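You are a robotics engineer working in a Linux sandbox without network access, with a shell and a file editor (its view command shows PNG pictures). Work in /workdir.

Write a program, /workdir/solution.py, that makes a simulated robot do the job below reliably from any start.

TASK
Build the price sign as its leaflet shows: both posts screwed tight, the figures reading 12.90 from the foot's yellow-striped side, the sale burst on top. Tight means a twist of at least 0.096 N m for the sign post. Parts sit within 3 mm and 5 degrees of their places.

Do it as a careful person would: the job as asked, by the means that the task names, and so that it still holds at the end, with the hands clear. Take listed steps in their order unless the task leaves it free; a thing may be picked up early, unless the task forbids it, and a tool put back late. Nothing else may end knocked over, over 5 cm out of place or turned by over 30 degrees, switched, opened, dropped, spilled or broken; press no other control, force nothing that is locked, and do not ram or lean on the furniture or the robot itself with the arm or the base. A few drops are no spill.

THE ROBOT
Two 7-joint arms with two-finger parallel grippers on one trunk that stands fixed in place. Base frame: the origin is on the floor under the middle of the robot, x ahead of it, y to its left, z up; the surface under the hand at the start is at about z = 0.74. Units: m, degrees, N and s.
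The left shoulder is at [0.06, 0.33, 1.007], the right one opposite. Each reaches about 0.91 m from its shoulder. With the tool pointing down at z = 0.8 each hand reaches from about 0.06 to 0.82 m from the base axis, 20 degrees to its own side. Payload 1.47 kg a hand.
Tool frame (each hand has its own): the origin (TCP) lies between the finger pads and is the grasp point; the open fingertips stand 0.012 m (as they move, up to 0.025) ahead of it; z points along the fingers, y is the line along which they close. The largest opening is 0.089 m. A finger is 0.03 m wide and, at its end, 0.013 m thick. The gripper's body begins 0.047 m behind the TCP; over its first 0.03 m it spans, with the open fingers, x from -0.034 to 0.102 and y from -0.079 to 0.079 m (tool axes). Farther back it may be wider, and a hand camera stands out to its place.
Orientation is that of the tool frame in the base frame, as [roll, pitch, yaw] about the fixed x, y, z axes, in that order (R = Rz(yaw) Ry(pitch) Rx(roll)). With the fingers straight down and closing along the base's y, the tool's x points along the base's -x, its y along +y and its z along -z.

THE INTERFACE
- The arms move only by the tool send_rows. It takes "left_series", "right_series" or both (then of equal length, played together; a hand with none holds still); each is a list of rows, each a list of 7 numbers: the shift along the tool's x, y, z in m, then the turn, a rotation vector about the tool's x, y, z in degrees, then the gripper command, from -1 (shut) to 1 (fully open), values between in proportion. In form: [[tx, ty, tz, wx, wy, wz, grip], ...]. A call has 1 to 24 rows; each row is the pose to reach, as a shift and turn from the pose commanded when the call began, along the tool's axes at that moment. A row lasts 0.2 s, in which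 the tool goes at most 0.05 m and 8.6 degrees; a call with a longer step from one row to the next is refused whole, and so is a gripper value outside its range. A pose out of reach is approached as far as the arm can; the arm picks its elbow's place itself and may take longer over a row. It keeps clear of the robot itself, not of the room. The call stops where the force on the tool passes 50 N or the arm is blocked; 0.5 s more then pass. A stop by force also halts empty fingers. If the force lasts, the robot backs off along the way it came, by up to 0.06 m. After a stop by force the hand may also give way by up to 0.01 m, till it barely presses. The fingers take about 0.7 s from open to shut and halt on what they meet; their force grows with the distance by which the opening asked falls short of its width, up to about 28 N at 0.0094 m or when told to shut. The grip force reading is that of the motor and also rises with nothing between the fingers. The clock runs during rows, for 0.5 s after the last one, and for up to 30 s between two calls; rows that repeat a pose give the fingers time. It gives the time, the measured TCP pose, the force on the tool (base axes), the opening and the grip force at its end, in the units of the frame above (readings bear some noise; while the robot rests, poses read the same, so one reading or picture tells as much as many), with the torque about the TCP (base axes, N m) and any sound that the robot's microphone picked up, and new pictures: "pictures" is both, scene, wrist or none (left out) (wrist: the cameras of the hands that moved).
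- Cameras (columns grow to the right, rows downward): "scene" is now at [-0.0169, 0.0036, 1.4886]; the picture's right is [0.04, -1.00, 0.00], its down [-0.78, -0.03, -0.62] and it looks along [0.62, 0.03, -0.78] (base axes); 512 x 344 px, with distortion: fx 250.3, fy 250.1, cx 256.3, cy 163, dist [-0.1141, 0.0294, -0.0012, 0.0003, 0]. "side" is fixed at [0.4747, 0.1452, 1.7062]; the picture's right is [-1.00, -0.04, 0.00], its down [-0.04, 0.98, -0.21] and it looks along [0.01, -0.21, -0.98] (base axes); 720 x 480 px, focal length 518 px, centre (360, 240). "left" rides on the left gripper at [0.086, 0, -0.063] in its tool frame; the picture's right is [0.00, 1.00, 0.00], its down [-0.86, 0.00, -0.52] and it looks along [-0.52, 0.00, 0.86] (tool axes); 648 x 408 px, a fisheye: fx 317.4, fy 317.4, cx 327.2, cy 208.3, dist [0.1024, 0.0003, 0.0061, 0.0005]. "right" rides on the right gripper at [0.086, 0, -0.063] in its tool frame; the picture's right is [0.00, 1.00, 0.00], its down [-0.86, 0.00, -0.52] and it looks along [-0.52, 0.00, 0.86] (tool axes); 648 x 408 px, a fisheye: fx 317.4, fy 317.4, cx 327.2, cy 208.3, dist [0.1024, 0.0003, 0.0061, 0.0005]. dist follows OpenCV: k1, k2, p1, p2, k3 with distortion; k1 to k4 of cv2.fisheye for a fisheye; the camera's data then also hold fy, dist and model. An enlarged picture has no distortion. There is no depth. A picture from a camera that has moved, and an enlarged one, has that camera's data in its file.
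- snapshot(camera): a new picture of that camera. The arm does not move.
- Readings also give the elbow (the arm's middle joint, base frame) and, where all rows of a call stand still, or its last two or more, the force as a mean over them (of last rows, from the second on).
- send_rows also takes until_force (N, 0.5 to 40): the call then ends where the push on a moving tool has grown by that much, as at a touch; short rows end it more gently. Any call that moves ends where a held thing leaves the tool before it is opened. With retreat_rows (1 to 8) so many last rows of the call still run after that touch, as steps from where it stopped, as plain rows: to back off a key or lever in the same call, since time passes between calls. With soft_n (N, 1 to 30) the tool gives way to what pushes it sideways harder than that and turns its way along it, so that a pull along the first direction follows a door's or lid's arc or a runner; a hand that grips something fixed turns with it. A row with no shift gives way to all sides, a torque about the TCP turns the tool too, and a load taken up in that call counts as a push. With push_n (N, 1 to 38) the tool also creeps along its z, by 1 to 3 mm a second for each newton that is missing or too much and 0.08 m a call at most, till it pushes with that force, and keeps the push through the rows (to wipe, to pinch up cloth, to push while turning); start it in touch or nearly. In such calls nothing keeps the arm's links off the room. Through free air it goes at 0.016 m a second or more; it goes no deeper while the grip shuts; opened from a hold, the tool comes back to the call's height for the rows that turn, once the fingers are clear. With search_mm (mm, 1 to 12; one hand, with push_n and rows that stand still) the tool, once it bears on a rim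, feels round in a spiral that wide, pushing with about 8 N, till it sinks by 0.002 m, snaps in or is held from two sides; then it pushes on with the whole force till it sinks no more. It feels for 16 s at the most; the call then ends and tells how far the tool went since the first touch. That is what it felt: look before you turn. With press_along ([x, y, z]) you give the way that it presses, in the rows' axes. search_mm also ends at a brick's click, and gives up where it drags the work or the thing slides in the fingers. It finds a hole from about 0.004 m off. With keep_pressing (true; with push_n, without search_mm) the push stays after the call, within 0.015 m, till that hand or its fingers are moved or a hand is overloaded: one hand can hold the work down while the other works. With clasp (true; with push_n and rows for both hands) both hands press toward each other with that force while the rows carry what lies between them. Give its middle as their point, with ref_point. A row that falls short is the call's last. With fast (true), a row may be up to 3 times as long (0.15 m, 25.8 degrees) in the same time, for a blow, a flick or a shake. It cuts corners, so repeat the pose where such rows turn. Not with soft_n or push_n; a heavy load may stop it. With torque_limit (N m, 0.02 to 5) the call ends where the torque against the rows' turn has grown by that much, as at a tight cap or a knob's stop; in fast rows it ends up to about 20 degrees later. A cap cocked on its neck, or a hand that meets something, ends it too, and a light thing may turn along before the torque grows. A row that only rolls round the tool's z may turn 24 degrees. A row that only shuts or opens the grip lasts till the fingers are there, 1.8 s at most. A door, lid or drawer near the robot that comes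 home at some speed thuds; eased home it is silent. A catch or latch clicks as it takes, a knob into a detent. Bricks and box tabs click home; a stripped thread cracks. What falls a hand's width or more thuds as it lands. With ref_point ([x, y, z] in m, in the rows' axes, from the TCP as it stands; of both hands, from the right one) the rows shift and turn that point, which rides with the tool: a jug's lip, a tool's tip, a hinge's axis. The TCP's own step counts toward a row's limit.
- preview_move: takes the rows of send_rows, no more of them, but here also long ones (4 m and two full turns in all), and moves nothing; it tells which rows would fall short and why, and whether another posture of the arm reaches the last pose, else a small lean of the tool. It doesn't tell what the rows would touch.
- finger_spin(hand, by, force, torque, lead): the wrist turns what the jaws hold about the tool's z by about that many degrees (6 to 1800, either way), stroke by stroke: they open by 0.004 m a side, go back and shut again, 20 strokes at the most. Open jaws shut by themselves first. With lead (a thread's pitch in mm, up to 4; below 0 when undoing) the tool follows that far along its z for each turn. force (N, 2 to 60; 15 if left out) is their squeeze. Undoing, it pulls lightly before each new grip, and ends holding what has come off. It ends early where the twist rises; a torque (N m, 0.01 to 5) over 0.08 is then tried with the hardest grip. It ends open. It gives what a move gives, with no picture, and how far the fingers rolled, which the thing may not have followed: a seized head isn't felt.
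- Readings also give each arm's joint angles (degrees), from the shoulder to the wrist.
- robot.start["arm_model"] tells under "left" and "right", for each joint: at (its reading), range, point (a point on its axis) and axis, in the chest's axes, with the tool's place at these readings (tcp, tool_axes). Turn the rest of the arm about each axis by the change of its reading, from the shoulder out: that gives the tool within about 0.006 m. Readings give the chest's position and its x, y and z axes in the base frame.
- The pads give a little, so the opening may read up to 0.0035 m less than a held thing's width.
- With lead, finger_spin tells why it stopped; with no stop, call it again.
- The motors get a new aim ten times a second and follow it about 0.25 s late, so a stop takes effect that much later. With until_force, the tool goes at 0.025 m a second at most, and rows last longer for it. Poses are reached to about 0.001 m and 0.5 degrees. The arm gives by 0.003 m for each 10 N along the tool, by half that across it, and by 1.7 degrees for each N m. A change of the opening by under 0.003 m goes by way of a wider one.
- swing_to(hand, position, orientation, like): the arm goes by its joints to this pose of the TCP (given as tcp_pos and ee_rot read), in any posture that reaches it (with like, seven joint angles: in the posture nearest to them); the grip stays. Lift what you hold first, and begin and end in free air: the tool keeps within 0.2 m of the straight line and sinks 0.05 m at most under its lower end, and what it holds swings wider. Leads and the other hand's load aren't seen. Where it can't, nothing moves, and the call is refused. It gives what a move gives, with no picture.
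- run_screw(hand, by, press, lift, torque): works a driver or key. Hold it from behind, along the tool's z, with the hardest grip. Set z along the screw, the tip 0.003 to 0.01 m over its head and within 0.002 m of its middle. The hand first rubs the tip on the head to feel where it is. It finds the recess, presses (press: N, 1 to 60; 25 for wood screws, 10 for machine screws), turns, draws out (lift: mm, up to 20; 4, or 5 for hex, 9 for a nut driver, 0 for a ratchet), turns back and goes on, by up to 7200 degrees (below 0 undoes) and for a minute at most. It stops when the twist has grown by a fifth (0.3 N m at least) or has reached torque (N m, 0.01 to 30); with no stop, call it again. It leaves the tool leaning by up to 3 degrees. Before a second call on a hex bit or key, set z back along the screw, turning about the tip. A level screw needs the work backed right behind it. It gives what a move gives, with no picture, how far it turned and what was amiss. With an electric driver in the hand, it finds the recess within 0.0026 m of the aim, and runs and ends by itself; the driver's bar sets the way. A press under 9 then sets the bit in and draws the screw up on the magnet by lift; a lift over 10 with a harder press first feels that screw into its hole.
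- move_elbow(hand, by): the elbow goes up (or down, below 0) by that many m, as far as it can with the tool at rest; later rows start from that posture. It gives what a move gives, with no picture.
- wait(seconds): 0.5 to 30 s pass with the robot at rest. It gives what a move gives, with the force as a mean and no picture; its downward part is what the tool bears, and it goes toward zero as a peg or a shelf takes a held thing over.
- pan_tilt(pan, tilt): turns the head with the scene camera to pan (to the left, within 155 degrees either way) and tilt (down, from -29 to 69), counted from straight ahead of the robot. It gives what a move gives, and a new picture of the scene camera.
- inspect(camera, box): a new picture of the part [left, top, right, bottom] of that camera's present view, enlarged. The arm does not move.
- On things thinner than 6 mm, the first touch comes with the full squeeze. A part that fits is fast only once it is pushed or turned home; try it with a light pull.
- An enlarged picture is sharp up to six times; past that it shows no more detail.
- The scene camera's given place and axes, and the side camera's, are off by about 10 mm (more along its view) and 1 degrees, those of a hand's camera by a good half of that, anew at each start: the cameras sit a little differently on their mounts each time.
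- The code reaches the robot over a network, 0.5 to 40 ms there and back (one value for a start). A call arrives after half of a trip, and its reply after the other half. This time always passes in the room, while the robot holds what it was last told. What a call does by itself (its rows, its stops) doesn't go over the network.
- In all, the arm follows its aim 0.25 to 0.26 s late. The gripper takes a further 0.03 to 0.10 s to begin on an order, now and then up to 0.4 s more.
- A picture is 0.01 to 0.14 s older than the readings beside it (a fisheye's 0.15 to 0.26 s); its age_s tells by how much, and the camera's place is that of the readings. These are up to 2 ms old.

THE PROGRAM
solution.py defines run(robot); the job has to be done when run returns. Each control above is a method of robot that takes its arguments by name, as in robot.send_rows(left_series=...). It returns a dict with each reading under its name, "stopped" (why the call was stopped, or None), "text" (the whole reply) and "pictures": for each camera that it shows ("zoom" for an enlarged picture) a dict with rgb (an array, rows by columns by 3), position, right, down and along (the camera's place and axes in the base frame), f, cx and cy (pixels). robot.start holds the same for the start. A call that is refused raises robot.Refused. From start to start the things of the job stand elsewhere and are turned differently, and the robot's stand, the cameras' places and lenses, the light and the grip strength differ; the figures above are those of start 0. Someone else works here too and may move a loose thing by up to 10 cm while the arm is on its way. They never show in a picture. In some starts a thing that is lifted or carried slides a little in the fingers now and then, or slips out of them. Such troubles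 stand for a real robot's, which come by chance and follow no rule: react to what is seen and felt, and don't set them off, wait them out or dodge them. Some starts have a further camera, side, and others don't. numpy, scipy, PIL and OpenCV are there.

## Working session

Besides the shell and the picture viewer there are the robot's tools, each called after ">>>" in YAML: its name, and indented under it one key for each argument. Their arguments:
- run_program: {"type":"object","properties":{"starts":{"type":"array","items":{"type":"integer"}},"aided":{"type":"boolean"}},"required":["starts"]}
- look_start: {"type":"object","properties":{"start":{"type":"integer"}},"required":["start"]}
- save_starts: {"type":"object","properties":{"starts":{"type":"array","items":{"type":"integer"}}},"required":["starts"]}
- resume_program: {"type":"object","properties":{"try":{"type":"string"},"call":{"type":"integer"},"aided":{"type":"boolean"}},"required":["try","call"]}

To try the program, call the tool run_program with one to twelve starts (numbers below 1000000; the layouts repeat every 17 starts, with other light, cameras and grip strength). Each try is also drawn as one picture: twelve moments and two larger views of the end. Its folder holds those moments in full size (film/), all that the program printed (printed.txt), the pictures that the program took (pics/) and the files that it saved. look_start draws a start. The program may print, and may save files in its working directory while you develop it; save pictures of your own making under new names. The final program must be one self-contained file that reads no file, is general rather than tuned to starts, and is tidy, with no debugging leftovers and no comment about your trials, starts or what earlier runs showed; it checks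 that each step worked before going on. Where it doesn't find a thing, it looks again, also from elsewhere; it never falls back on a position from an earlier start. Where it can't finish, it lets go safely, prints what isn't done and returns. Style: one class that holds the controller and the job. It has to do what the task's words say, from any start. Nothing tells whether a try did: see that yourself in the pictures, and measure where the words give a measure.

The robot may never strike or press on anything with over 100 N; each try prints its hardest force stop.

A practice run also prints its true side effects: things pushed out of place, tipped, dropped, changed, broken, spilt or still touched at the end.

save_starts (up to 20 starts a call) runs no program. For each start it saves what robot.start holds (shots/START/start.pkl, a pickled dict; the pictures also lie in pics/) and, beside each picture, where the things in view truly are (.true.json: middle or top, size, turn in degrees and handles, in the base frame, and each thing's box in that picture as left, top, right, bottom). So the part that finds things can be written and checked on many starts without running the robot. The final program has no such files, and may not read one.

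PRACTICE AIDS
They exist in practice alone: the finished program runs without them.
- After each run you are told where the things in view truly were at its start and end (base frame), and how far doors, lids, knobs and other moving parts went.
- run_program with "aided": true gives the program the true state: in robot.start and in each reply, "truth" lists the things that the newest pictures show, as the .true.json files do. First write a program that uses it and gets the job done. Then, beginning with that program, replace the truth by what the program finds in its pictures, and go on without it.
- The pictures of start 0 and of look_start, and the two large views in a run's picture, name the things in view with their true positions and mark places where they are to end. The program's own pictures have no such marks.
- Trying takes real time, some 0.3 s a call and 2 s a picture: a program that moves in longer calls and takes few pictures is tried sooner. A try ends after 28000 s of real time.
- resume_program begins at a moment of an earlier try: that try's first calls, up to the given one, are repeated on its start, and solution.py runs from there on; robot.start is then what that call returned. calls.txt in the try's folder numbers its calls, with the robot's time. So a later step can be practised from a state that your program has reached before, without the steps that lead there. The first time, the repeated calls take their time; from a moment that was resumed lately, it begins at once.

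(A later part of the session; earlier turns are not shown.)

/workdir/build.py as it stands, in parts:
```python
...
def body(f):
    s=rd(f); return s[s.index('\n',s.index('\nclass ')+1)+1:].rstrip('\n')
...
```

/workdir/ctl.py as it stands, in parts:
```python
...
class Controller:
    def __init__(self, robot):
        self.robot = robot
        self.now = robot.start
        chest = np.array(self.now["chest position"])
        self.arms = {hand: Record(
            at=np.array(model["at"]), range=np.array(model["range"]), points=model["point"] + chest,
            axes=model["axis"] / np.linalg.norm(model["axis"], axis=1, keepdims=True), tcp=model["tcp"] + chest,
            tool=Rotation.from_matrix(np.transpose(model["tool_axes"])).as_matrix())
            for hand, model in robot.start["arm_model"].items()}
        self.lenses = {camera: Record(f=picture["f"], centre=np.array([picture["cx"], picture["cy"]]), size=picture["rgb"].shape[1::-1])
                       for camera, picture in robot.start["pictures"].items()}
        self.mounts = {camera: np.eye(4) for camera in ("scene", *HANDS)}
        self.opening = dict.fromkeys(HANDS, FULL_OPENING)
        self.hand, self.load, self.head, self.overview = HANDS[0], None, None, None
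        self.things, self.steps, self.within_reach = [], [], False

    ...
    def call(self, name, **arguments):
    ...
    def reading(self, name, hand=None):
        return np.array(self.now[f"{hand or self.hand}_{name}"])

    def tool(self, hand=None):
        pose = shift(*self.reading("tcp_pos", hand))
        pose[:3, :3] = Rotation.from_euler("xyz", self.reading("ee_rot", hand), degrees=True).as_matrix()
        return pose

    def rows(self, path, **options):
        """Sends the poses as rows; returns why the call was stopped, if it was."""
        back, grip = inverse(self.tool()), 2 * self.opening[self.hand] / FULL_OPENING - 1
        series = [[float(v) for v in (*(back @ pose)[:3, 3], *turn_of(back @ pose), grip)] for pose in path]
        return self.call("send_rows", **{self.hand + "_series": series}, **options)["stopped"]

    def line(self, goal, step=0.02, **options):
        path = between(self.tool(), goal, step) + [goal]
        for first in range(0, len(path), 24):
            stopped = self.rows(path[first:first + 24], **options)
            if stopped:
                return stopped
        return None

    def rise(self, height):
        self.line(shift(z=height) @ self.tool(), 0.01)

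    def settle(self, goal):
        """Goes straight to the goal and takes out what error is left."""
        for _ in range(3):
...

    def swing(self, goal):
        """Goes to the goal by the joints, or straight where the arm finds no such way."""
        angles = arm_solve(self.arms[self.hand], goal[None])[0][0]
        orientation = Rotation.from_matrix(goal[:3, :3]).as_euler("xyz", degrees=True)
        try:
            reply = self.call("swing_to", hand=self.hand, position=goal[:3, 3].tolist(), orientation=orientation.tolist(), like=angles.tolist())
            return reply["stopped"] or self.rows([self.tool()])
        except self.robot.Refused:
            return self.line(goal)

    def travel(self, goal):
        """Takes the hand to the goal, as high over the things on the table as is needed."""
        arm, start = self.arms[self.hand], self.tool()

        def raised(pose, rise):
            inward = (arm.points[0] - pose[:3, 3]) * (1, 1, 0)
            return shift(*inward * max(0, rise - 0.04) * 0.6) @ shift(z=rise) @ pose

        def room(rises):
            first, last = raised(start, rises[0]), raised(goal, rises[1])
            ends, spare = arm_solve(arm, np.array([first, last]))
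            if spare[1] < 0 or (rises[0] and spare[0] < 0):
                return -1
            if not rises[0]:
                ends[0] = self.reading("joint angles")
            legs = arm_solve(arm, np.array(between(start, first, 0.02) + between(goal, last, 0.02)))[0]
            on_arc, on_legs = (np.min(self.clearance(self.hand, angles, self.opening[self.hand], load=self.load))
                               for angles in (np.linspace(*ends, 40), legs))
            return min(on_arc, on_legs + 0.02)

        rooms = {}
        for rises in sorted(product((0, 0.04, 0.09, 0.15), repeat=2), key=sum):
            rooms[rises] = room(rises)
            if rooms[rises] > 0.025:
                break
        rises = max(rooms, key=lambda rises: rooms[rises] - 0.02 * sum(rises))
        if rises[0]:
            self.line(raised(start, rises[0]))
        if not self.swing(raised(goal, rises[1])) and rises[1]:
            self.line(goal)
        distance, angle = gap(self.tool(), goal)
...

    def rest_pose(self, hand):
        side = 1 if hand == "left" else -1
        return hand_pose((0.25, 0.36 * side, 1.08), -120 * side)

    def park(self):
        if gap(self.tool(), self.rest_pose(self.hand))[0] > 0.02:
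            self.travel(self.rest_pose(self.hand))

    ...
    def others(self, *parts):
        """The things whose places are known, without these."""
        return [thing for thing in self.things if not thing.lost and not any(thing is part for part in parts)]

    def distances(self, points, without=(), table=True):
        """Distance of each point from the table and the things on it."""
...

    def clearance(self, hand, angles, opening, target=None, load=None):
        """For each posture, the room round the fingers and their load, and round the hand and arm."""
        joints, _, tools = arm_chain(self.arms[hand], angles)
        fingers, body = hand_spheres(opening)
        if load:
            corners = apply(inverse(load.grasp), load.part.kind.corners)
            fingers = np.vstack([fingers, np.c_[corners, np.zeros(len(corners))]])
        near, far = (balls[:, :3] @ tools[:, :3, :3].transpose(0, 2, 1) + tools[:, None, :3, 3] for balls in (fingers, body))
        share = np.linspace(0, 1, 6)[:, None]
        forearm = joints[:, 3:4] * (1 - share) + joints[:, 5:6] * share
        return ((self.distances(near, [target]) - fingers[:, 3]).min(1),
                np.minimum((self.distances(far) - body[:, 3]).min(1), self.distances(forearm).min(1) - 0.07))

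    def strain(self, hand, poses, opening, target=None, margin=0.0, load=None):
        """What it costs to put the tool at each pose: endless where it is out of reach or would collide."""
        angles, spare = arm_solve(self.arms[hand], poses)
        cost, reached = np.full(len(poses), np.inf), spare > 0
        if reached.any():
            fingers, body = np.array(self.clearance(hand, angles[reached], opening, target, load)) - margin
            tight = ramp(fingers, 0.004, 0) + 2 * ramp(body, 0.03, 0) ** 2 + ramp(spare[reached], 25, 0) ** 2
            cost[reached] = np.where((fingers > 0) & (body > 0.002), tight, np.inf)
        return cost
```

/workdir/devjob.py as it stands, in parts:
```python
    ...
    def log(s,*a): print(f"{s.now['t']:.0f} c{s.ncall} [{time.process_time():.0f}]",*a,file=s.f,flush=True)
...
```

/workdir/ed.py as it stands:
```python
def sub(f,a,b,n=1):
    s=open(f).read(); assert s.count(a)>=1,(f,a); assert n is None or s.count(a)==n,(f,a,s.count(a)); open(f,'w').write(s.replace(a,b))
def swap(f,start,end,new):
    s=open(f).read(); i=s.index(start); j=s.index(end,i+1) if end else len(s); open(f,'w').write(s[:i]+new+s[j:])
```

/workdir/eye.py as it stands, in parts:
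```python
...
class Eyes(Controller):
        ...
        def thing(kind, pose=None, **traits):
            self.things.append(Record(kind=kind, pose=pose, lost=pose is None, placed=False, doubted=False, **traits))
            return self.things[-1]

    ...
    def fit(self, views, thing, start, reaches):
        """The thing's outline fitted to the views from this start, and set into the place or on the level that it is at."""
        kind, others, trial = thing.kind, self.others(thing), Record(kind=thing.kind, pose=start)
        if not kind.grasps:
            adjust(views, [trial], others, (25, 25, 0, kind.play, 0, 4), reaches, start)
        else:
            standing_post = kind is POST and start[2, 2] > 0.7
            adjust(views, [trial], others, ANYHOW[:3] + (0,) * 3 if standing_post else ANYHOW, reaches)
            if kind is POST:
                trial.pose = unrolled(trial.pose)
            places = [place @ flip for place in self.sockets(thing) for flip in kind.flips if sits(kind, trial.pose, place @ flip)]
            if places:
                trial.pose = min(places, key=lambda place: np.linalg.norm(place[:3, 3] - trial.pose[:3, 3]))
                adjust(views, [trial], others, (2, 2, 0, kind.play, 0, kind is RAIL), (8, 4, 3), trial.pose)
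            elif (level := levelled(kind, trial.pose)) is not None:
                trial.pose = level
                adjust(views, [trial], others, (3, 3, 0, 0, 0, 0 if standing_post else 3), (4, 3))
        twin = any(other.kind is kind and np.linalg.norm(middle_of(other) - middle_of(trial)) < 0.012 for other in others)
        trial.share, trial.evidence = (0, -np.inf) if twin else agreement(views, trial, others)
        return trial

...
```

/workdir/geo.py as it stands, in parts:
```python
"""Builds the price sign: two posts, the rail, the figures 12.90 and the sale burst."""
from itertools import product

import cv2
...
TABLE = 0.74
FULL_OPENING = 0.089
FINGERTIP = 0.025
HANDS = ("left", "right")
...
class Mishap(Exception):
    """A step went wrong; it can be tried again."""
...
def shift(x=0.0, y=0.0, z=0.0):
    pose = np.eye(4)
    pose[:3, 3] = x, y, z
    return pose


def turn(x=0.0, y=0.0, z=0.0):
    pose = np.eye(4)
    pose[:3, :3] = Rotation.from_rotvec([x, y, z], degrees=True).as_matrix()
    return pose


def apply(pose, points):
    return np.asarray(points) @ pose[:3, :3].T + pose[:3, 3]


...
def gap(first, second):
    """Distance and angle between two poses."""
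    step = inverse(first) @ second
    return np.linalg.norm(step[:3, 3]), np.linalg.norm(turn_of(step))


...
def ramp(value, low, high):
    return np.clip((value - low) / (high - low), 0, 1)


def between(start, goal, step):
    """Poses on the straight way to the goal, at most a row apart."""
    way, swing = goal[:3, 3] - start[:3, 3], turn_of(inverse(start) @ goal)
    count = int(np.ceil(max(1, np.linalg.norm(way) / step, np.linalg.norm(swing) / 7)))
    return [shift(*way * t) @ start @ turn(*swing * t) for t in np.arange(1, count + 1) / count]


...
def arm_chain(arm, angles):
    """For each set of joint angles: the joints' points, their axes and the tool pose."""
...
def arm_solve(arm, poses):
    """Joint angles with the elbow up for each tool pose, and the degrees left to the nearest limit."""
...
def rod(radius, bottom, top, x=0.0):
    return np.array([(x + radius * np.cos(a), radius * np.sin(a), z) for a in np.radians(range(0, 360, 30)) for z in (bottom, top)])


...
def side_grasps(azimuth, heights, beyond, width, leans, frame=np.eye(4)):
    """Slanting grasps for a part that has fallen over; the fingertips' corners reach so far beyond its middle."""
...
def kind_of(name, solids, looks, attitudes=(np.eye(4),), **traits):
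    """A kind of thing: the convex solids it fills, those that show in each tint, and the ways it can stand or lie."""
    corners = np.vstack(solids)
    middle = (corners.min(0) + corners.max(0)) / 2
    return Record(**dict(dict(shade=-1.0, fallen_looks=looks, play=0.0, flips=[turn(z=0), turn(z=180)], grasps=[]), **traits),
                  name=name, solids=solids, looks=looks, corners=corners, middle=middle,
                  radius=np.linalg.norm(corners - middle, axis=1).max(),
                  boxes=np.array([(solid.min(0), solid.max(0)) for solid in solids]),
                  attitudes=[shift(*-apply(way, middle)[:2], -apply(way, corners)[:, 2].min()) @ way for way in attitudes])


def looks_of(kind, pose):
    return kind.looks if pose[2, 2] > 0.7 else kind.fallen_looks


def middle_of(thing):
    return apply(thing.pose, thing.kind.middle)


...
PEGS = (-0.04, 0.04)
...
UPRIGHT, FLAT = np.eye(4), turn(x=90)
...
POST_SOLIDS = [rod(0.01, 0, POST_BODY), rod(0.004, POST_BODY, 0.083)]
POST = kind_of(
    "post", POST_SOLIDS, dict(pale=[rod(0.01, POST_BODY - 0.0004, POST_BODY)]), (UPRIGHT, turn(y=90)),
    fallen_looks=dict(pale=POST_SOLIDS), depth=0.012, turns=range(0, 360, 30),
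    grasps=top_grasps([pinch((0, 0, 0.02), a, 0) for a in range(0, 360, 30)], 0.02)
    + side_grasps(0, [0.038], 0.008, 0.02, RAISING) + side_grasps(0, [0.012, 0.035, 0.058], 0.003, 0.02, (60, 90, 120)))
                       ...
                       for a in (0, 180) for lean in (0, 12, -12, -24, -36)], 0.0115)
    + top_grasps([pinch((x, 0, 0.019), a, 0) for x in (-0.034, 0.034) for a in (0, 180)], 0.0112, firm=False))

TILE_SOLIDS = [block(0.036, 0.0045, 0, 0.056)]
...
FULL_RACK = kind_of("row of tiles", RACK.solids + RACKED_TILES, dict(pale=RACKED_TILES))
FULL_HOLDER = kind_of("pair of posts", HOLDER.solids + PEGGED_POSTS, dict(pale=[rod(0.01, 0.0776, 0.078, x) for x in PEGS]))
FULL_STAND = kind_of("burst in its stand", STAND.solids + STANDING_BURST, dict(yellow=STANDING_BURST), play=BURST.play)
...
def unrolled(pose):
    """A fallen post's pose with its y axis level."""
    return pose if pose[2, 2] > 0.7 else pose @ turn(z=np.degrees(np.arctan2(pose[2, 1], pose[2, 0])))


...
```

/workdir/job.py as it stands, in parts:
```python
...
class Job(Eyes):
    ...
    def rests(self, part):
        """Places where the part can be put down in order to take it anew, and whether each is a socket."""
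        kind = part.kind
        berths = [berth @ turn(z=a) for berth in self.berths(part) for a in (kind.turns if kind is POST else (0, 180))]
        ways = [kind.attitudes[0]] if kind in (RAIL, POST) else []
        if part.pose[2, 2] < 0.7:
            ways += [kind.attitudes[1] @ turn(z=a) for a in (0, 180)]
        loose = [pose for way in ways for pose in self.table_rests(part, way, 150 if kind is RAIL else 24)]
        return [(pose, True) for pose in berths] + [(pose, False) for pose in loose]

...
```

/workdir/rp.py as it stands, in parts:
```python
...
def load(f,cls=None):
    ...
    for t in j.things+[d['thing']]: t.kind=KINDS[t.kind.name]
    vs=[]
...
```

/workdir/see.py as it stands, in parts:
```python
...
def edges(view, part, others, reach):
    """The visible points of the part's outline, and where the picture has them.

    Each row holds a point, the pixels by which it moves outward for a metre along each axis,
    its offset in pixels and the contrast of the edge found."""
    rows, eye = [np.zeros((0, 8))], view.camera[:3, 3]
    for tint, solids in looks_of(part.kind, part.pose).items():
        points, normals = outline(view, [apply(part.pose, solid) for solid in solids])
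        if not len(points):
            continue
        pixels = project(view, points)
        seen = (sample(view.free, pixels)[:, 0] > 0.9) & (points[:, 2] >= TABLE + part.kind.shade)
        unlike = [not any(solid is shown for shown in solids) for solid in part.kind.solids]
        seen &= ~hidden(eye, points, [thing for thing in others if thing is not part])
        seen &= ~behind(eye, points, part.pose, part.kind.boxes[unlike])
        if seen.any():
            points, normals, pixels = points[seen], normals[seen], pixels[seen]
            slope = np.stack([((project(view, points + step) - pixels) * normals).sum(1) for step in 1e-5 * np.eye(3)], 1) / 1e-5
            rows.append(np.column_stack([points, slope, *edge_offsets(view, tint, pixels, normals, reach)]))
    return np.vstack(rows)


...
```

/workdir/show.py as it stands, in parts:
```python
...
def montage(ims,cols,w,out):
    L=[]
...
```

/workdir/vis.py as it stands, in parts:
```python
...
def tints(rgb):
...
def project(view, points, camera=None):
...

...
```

View /workdir/my/a.png

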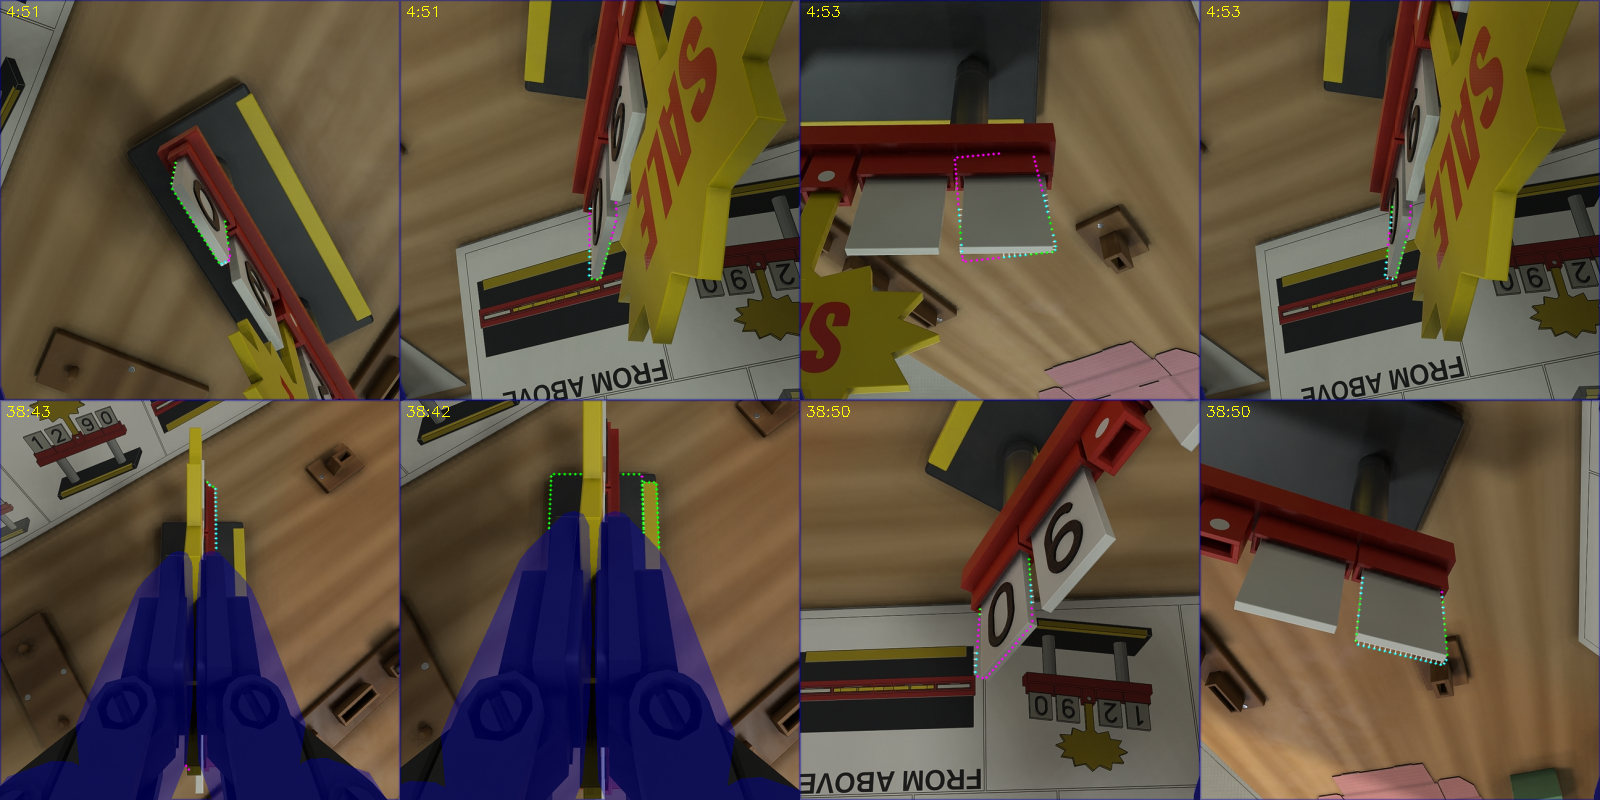

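```bash
cd /workdir && mkdir -p old/v2 && cp geo.py see.py ctl.py eye.py job.py old/v2/ && grep -h "exam .* pair of posts" runs/01[5-8]*/log.txt | awk '{print $12}' | sort | tr '\n' ' ' ; cat > t1.py <<'EOF'
from ed import *
# ---- ctl
swap('ctl.py','    def line(','    def rise(','''    def line(self, goal, step=0.02, **options):
        """Goes straight to the goal; returns why it was stopped, if it was."""
        path = between(self.tool(), goal, step) + [goal]
        for first in range(0, len(path), 24):
            stage = path[first:first + 24]
            if stopped := self.rows(stage, **options):
                return stopped
            distance, angle = gap(self.tool(), stage[-1])
            if distance > 0.025 or angle > 1.5:
                return "out of reach"
        return None

''')
swap('ctl.py','    def swing(','    def rest_pose(','''    def swing(self, goal):
        """Goes to the goal by the joints, in two halves if the arm finds no way in one; returns whether it got there."""
        arm = self.arms[self.hand]
        angles = arm_solve(arm, goal[None])[0]
        halfway = (angles + self.reading("joint angles")) / 2
        for stages in ([(goal, angles)], [(arm_chain(arm, halfway)[2][0], halfway), (goal, angles)]):
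            with suppress(self.robot.Refused):
                for pose, like in stages:
                    orientation = Rotation.from_matrix(pose[:3, :3]).as_euler("xyz", degrees=True).tolist()
                    if self.call("swing_to", hand=self.hand, position=pose[:3, 3].tolist(), orientation=orientation, like=like[0].tolist())["stopped"]:
                        return False
                return not self.rows([self.tool()])
        return False

    def travel(self, goal):
        """Takes the hand to the goal, as high over the things on the table as is needed; returns whether it got there."""
        arm, start = self.arms[self.hand], self.tool()

        def raised(pose, rise):
            inward = (arm.points[0] - pose[:3, 3]) * (1, 1, 0)
            return shift(*inward * max(0, rise - 0.04) * 0.6) @ shift(z=rise) @ pose

        def room(rises):
            first, last = raised(start, rises[0]), raised(goal, rises[1])
            ends, spare = arm_solve(arm, np.array([first, last]))
            if spare[1] < 0 or (rises[0] and spare[0] < 0):
                return -1
            if not rises[0]:
                ends[0] = self.reading("joint angles")
            legs = arm_solve(arm, np.array(between(start, first, 0.02) + between(goal, last, 0.02)))[0]
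            on_arc, on_legs = (np.min(self.clearance(self.hand, angles, self.opening[self.hand], load=self.load))
                               for angles in (np.linspace(*ends, 40), legs))
            return min(on_arc, on_legs + 0.02)

        rooms = {}
        for rises in sorted(product((0, 0.04, 0.09, 0.15), repeat=2), key=sum):
            rooms[rises] = room(rises)
            if rooms[rises] > 0.025:
                break
        rises = max(rooms, key=lambda rises: rooms[rises] - 0.02 * sum(rises))
        if rises[0]:
            self.line(raised(start, rises[0]))
        if self.swing(raised(goal, rises[1])) and rises[1]:
            self.line(goal)
        distance, angle = gap(self.tool(), goal)
        if distance < 0.015 and angle < 6:
            return True
        self.barred[self.hand].append(goal)
        return False

    def reach(self, goal):
        if not self.travel(goal):
            raise Mishap(f"the {self.hand} hand did not get there")

''')
sub('ctl.py','''            self.travel(self.rest_pose(self.hand))''','''            self.reach(self.rest_pose(self.hand))''')
sub('ctl.py','''        self.opening = dict.fromkeys(HANDS, FULL_OPENING)
''','''        self.opening = dict.fromkeys(HANDS, FULL_OPENING)
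        self.barred = {hand: [] for hand in HANDS}
''')
sub('ctl.py','''    def clearance(''','''    def outside(self, points):
        """How far each point lies outside the outline round all the things on the table."""
        ways = rod(1, 0, 0)[::2].T
        corners = np.vstack([apply(thing.pose, thing.kind.solids[0]) for thing in self.others()])
        return (points @ ways - (corners @ ways).max(0)).max(-1)

    def clearance(''')
sub('ctl.py','''                np.minimum((self.distances(far) - body[:, 3]).min(1), self.distances(forearm).min(1) - 0.07))''',
'''                np.minimum((np.minimum(self.distances(far), far[..., 0] - TRUNK_FRONT) - body[:, 3]).min(1), self.distances(forearm).min(1) - 0.07))''')
sub('ctl.py','''        if reached.any():
            fingers, body''','''        for barred in self.barred[hand]:
            reached &= (np.linalg.norm(poses[:, :3, 3] - barred[:3, 3], axis=1) > 0.04) | ((poses * barred)[:, :3, :3].sum((1, 2)) < 2.95)
        if reached.any():
            fingers, body''')
# ---- geo
sub('geo.py','from itertools import product\n','from contextlib import suppress\nfrom itertools import product\n')
sub('geo.py','FULL_OPENING = 0.089\n','TRUNK_FRONT = 0.14\nFULL_OPENING = 0.089\n')
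sub('geo.py','dict(shade=-1.0, fallen_looks=looks, play=0.0,','dict(shade=-1.0, fallen_looks=looks, least_share=0.42, play=0.0, slide=0.026,')
sub('geo.py','fallen_looks=dict(pale=POST_SOLIDS), depth=0.012,','fallen_looks=dict(pale=POST_SOLIDS), depth=0.012, slide=0.054,')
sub('geo.py','dict(pale=[rod(0.01, 0.0776, 0.078, x) for x in PEGS]))','dict(pale=[rod(0.01, 0.0776, 0.078, x) for x in PEGS]), least_share=0.56)')
sub('geo.py','''for a in (0, 180)], 0.0112, firm=False))''','''for a in (0, 180)], 0.0112, firm=False)
    + side_grasps(90, [0.0435], 0.009, 0.0193, (62, 70, 78)))''')
EOF
python t1.py; cat > t1.py <<'EOF'
from rp import *
import geo
from feas import J
# lying posts: which look fits best
fs=[f for f in sorted(glob.glob('runs/01[78]*/snap/*exam_post*'))]
data=[]
for f in fs:
    j,t,vs=load(f,J); c=[x for x in j.fresh or [] if x['name']=='sign post' and x['tilt']>45]
    if c and len(vs)>=2:
        x=min(c,key=lambda x:np.linalg.norm(x['centre']-middle_of(t)))
        if np.linalg.norm(x['centre']-middle_of(t))<.1: data.append((f,j,t,vs,x))
print(len(data)); pickle.dump([d[0] for d in data],open('/tmp/lying.pkl','wb'))
for f,j,t,vs,x in data: print(f[5:],{k:x[k] for k in('centre','yaw','tilt')})
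EOF
python t1.py
```

```text
share share share share share share share share share share share share share share share share share share share share share share share 14
017_start2/snap/018_exam_post.pkl {'centre': [0.425, 0.217, 0.758], 'yaw': -130.0, 'tilt': 90}
017_start5/snap/012_exam_post.pkl {'centre': [0.534, 0.049, 0.754], 'yaw': 88.0, 'tilt': 83}
018_start39/snap/008_exam_post.pkl {'centre': [0.612, 0.016, 0.767], 'yaw': 77.0, 'tilt': 90}
018_start39/snap/010_exam_post.pkl {'centre': [0.612, 0.016, 0.767], 'yaw': 77.0, 'tilt': 90}
018_start39/snap/017_exam_post.pkl {'centre': [0.602, 0.195, 0.75], 'yaw': 96.0, 'tilt': 90}
018_start39/snap/023_exam_post.pkl {'centre': [0.441, 0.084, 0.75], 'yaw': 108.0, 'tilt': 90}
018_start39/snap/024_exam_post.pkl {'centre': [0.441, 0.084, 0.75], 'yaw': 108.0, 'tilt': 90}
018_start39/snap/025_exam_post.pkl {'centre': [0.441, 0.084, 0.75], 'yaw': 108.0, 'tilt': 90}
018_start39/snap/029_exam_post.pkl {'centre': [0.529, 0.103, 0.75], 'yaw': -135.0, 'tilt': 90}
018_start39/snap/030_exam_post.pkl {'centre': [0.529, 0.103, 0.75], 'yaw': -135.0, 'tilt': 90}
018_start39/snap/031_exam_post.pkl {'centre': [0.529, 0.103, 0.75], 'yaw': -135.0, 'tilt': 90}
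018_start39/snap/032_exam_post.pkl {'centre': [0.529, 0.103, 0.75], 'yaw': -135.0, 'tilt': 90}
018_start39/snap/033_exam_post.pkl {'centre': [0.529, 0.103, 0.75], 'yaw': -135.0, 'tilt': 90}
018_start39/snap/034_exam_post.pkl {'centre': [0.529, 0.103, 0.75], 'yaw': -135.0, 'tilt': 90}
```

```bash
cd /workdir && grep -h "exam .* pair of posts" runs/01[5-8]*/log.txt | awk '{print $13}' | sort | tr '\n' ' '; cat > t1.py <<'EOF'
from rp import *
import geo
from feas import J
fs=pickle.load(open('/tmp/lying.pkl','rb')); data=[]
for f in fs:
    j,t,vs=load(f,J); c=[x for x in j.fresh or [] if x['name']=='sign post' and x['tilt']>45]
    x=min(c,key=lambda x:np.linalg.norm(x['centre']-middle_of(t)))
    for v in vs:
        logs=np.log(cv2.GaussianBlur(v.rgb.astype(np.float32),(0,0),.8)+4); w,s,l=logs[...,0]-logs[...,1],logs[...,1]-logs[...,2],logs.mean(2)
        tb=(np.abs(w-.26)<.18)&(np.abs(s-.43)<.22); w,s,l=(a+u-np.median(a[tb]) for a,u in((w,.22),(s,.4),(l,0)))
        for nme,(a,b,c,d) in dict(m1=(.6,.3,-.9,-.5),m2=(.58,.38,-.9,-.5),m3=(.55,.25,-1,-.6)).items():
            v.tints[nme]=np.uint8(255*ramp(w+s,a,b)*ramp(w,-.35,-.2)*ramp(w,.35,.2)*ramp(l,c,d))
    data.append((f,j,t,vs,x))
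for tint,r in (('pale',.01),('pale',.0092),('m3',.01),('m3',.0093),('m1',.01),('m1',.0095),('m2',.0097)):
    POST.fallen_looks={tint:[rod(r,0,.07),rod(r*.4,.07,.083)]}; row=[]
    for f,j,t,vs,x in data:
        best=None
        for a in (0,180):
            p=shift(*x['centre'])@shift(.002,-.002,0)@turn(z=x['yaw']+90+a+4)@turn(y=90)@shift(z=-.0415)
            tr=j.fit(vs,t,p,(36,24,16,10,6,3))
            if best is None or tr.evidence>best.evidence: best=tr
        row.append('%.2f/%.1f'%(best.share,np.linalg.norm(middle_of(best)-x['centre'])*1000))
    print(tint,r,*row,flush=True)
EOF
python t1.py
```

```text
0.38 0.47 0.48 0.66 0.68 0.70 0.73 0.77 0.83 0.86 0.86 0.87 0.88 0.88 0.89 0.89 0.91 0.92 0.95 0.95 0.95 0.95 0.95 pale 0.01 0.45/1.3 0.46/7.7 0.55/3.7 0.56/2.9 0.44/6.9 0.40/3.9 0.51/2.8 0.45/1.3 0.42/1.0 0.41/4.1 0.51/2.5 0.22/3.5 0.30/1.4 0.63/1.9
pale 0.0092 0.38/5.1 0.33/10.0 0.43/5.5 0.48/6.4 0.28/12.0 0.29/4.8 0.30/2.8 0.43/11.9 0.42/1.7 0.44/10.8 0.49/0.7 0.46/10.6 0.26/5.0 0.69/0.1
m3 0.01 0.44/3.7 0.40/1.0 0.54/2.7 0.55/3.0 0.44/5.9 0.42/5.1 0.54/2.8 0.41/1.7 0.44/1.0 0.26/4.5 0.53/2.5 0.42/3.9 0.30/1.7 0.65/1.9
m3 0.0093 0.38/5.9 0.19/5.8 0.47/5.7 0.51/2.5 0.35/2.1 0.34/5.5 0.37/1.0 0.42/11.7 0.47/1.0 0.29/11.8 0.47/0.9 0.30/12.0 0.25/4.7 0.36/3.9
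m1 0.01 0.45/3.6 0.42/0.6 0.58/2.4 0.56/2.9 0.44/5.9 0.41/4.6 0.46/1.7 0.56/0.3 0.50/1.0 0.27/2.9 0.61/1.0 0.20/2.9 0.26/3.1 0.67/1.9
m1 0.0095 0.53/3.4 0.24/8.0 0.56/1.9 0.49/3.0 0.38/5.4 0.52/2.4 0.47/0.8 0.51/0.7 0.52/1.0 0.44/1.2 0.73/0.4 0.47/1.3 0.37/1.3 0.45/1.7
m2 0.0097 0.48/3.7 0.32/2.6 0.50/2.4 0.51/2.4 0.55/6.5 0.47/3.4 0.46/0.6 0.54/0.5 0.50/1.1 0.35/1.7 0.74/0.3 0.51/1.4 0.32/1.5 0.48/2.1
```

```bash
cd /workdir && cat > t2.py <<'EOF'
exec(open('t1.py').read().split("for tint,r in")[0])
ims=[]
for i in (0,1,2,4,5,8):
    f,j,t,vs,x=data[i]
    p=shift(*x['centre'])@turn(z=x['yaw']+90)@turn(y=90)@shift(z=-.0415)
    for v in vs[:2]:
        c=project(v,np.array(x['centre'])).astype(int); h=int(v.f*.05/np.linalg.norm(v.camera[:3,3]-x['centre']))
        sl=np.s_[max(0,c[1]-h):c[1]+h,max(0,c[0]-h):c[0]+h]
        ims+=[(f[9:17],v.rgb[sl].copy()),('m1',np.dstack([v.tints['m1'][sl]]*3))]
montage(ims,6,260,'/workdir/my/a.png')
EOF
python t2.py
```

```text
(no output)
```

View /workdir/my/a.png

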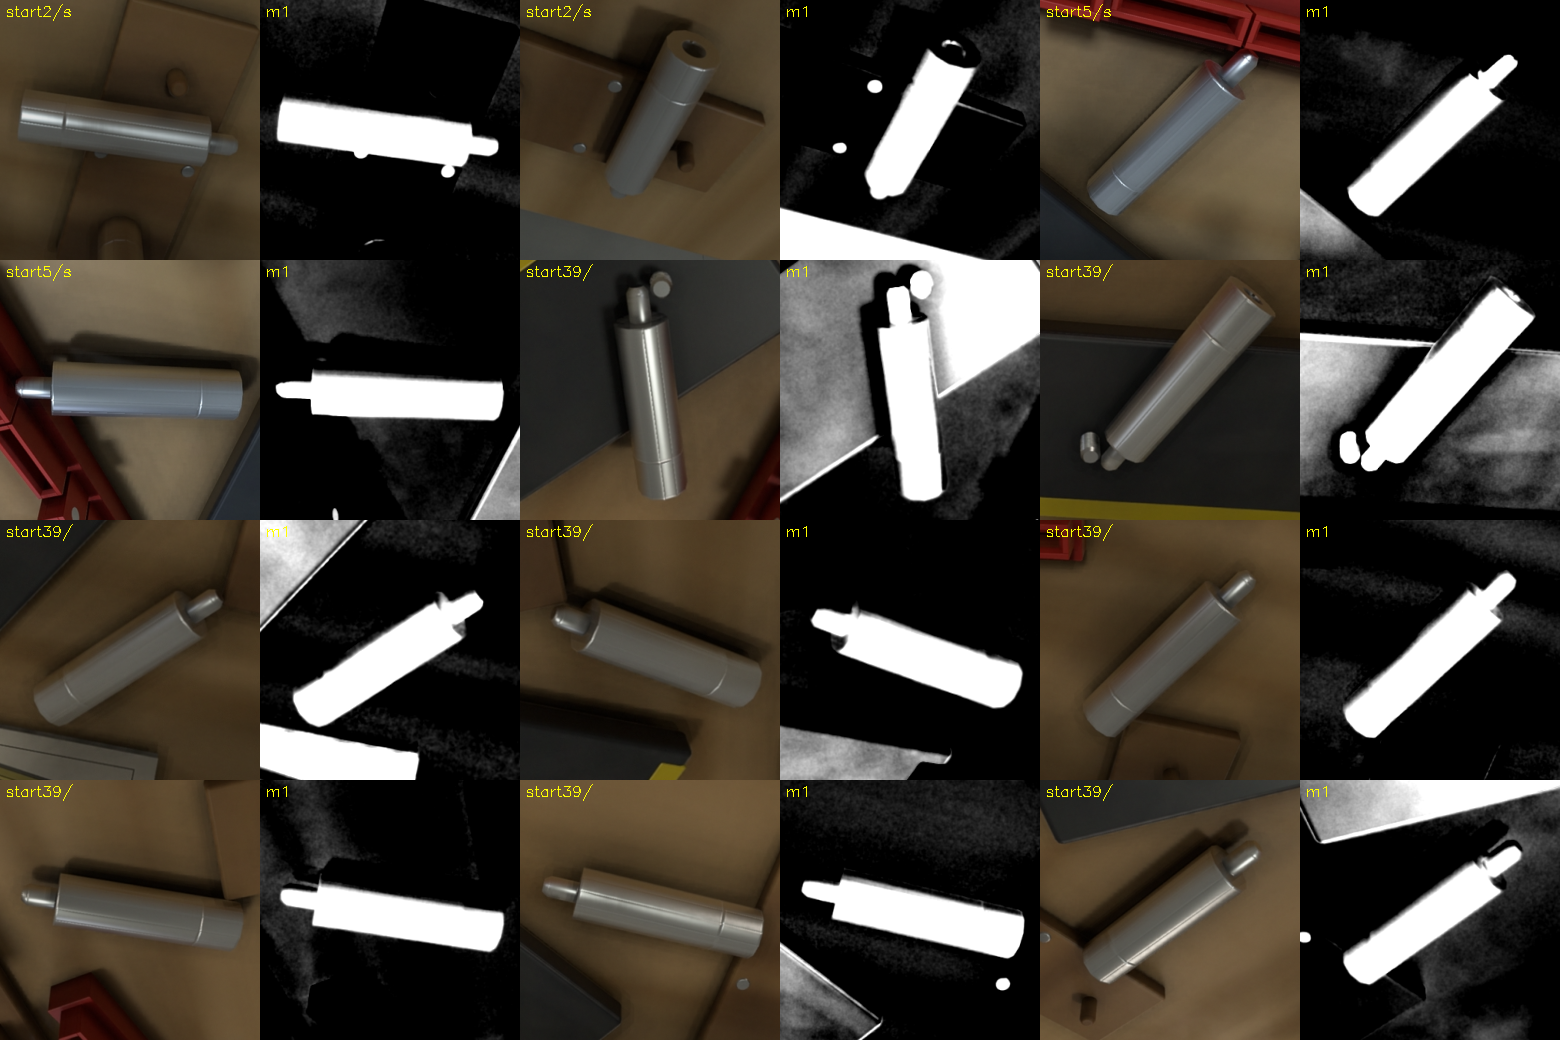

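```bash
cd /workdir && python - <<'EOF'
from ed import *
sub('see.py','''        unlike = [not any(solid is shown for shown in solids) for solid in part.kind.solids]
''','''        unlike = [is_upright(part.pose) and not any(solid is shown for shown in solids) for solid in part.kind.solids]
''')
sub('geo.py','''def looks_of(kind, pose):
    return kind.looks if pose[2, 2] > 0.7 else kind.fallen_looks''','''def is_upright(pose):
    return pose[2, 2] > 0.7


def looks_of(kind, pose):
    return kind.looks if is_upright(pose) else kind.fallen_looks''')
sub('geo.py','return pose if pose[2, 2] > 0.7 else','return pose if is_upright(pose) else')
sub('geo.py','(UPRIGHT, turn(y=90)),\n    fallen','(UPRIGHT, turn(y=-90)),\n    fallen')
sub('eye.py','start[2, 2] > 0.7','is_upright(start)')
sub('job.py','if part.pose[2, 2] < 0.7:','if not is_upright(part.pose):')
s=open('t1.py').read().split("for tint,r in")[0]
s+='''for tint,r,h in (('pale',.01,0),('pale',.0085,.002),('pale',.008,.003),('m1',.009,.0015),('m1',.0085,.0025),('m3',.0085,.002),('m3',.009,.0015),('grey',.0085,.002)):
    POST.fallen_looks={tint:[rod(r,0.0005,.0695,h),rod(r*.4,.07,.082,h*.4)]}; row=[]; sh=[]; er=[]
    for f,j,t,vs,x in data:
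        best=None
        for a in (0,180):
            p=shift(*x['centre'])@shift(.002,-.002,0)@turn(z=x['yaw']+90+a+4)@turn(y=-90)@shift(z=-.0415)
            tr=j.fit(vs,t,p,(36,24,16,10,6,3))
            if best is None or tr.evidence>best.evidence: best=tr
        sh.append(best.share); er.append(np.linalg.norm(middle_of(best)-x['centre'])*1000)
        row.append('%.2f/%.1f'%(sh[-1],er[-1]))
    print(tint,r,h,'mean %.2f %.1f |'%(np.mean(sh),np.mean(er)),*row,flush=True)
'''
open('t1.py','w').write(s)
EOF
python t1.py
```

```text
pale 0.01 0 mean 0.44 1.2 | 0.50/0.3 0.42/0.5 0.46/1.3 0.44/1.1 0.57/0.8 0.41/0.5 0.39/1.2 0.41/2.1 0.32/1.6 0.45/1.3 0.43/1.4 0.44/1.4 0.37/1.5 0.55/1.5
pale 0.0085 0.002 mean 0.61 0.9 | 0.66/0.5 0.56/0.9 0.52/1.3 0.62/1.4 0.73/1.1 0.60/0.6 0.60/1.2 0.63/0.6 0.60/0.5 0.58/0.8 0.72/0.4 0.58/1.0 0.49/1.1 0.71/0.6
pale 0.008 0.003 mean 0.72 0.8 | 0.74/0.2 0.69/1.0 0.72/1.2 0.64/1.4 0.80/1.2 0.70/0.5 0.66/0.9 0.68/0.7 0.66/0.7 0.74/0.7 0.81/0.3 0.69/0.7 0.69/0.7 0.83/0.6
m1 0.009 0.0015 mean 0.61 1.0 | 0.65/0.4 0.64/0.9 0.68/1.5 0.61/1.1 0.66/1.0 0.55/0.3 0.65/1.4 0.64/1.0 0.50/1.3 0.50/1.1 0.72/1.0 0.48/1.1 0.56/0.8 0.71/0.5
m1 0.0085 0.0025 mean 0.67 0.8 | 0.71/0.3 0.67/0.9 0.66/1.7 0.68/1.6 0.82/1.1 0.63/0.3 0.61/0.7 0.74/0.5 0.64/0.3 0.62/0.3 0.64/0.5 0.60/0.2 0.50/1.5 0.82/0.7
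m3 0.0085 0.002 mean 0.65 0.9 | 0.65/0.5 0.62/0.7 0.64/1.9 0.64/1.5 0.73/1.4 0.60/0.5 0.62/1.2 0.67/0.6 0.66/0.5 0.61/0.8 0.78/0.6 0.61/0.8 0.51/1.1 0.75/0.6
m3 0.009 0.0015 mean 0.57 1.0 | 0.64/0.4 0.52/1.1 0.67/1.5 0.58/1.2 0.61/1.1 0.52/0.5 0.62/1.4 0.59/1.0 0.50/1.2 0.47/1.1 0.67/0.8 0.47/1.2 0.45/1.0 0.65/1.0
grey 0.0085 0.002 mean 0.58 1.0 | 0.65/0.5 0.58/0.9 0.32/2.2 0.29/1.7 0.72/1.5 0.60/0.6 0.62/1.2 0.65/0.5 0.62/0.6 0.59/0.8 0.72/0.6 0.60/0.8 0.50/1.1 0.73/0.6
```

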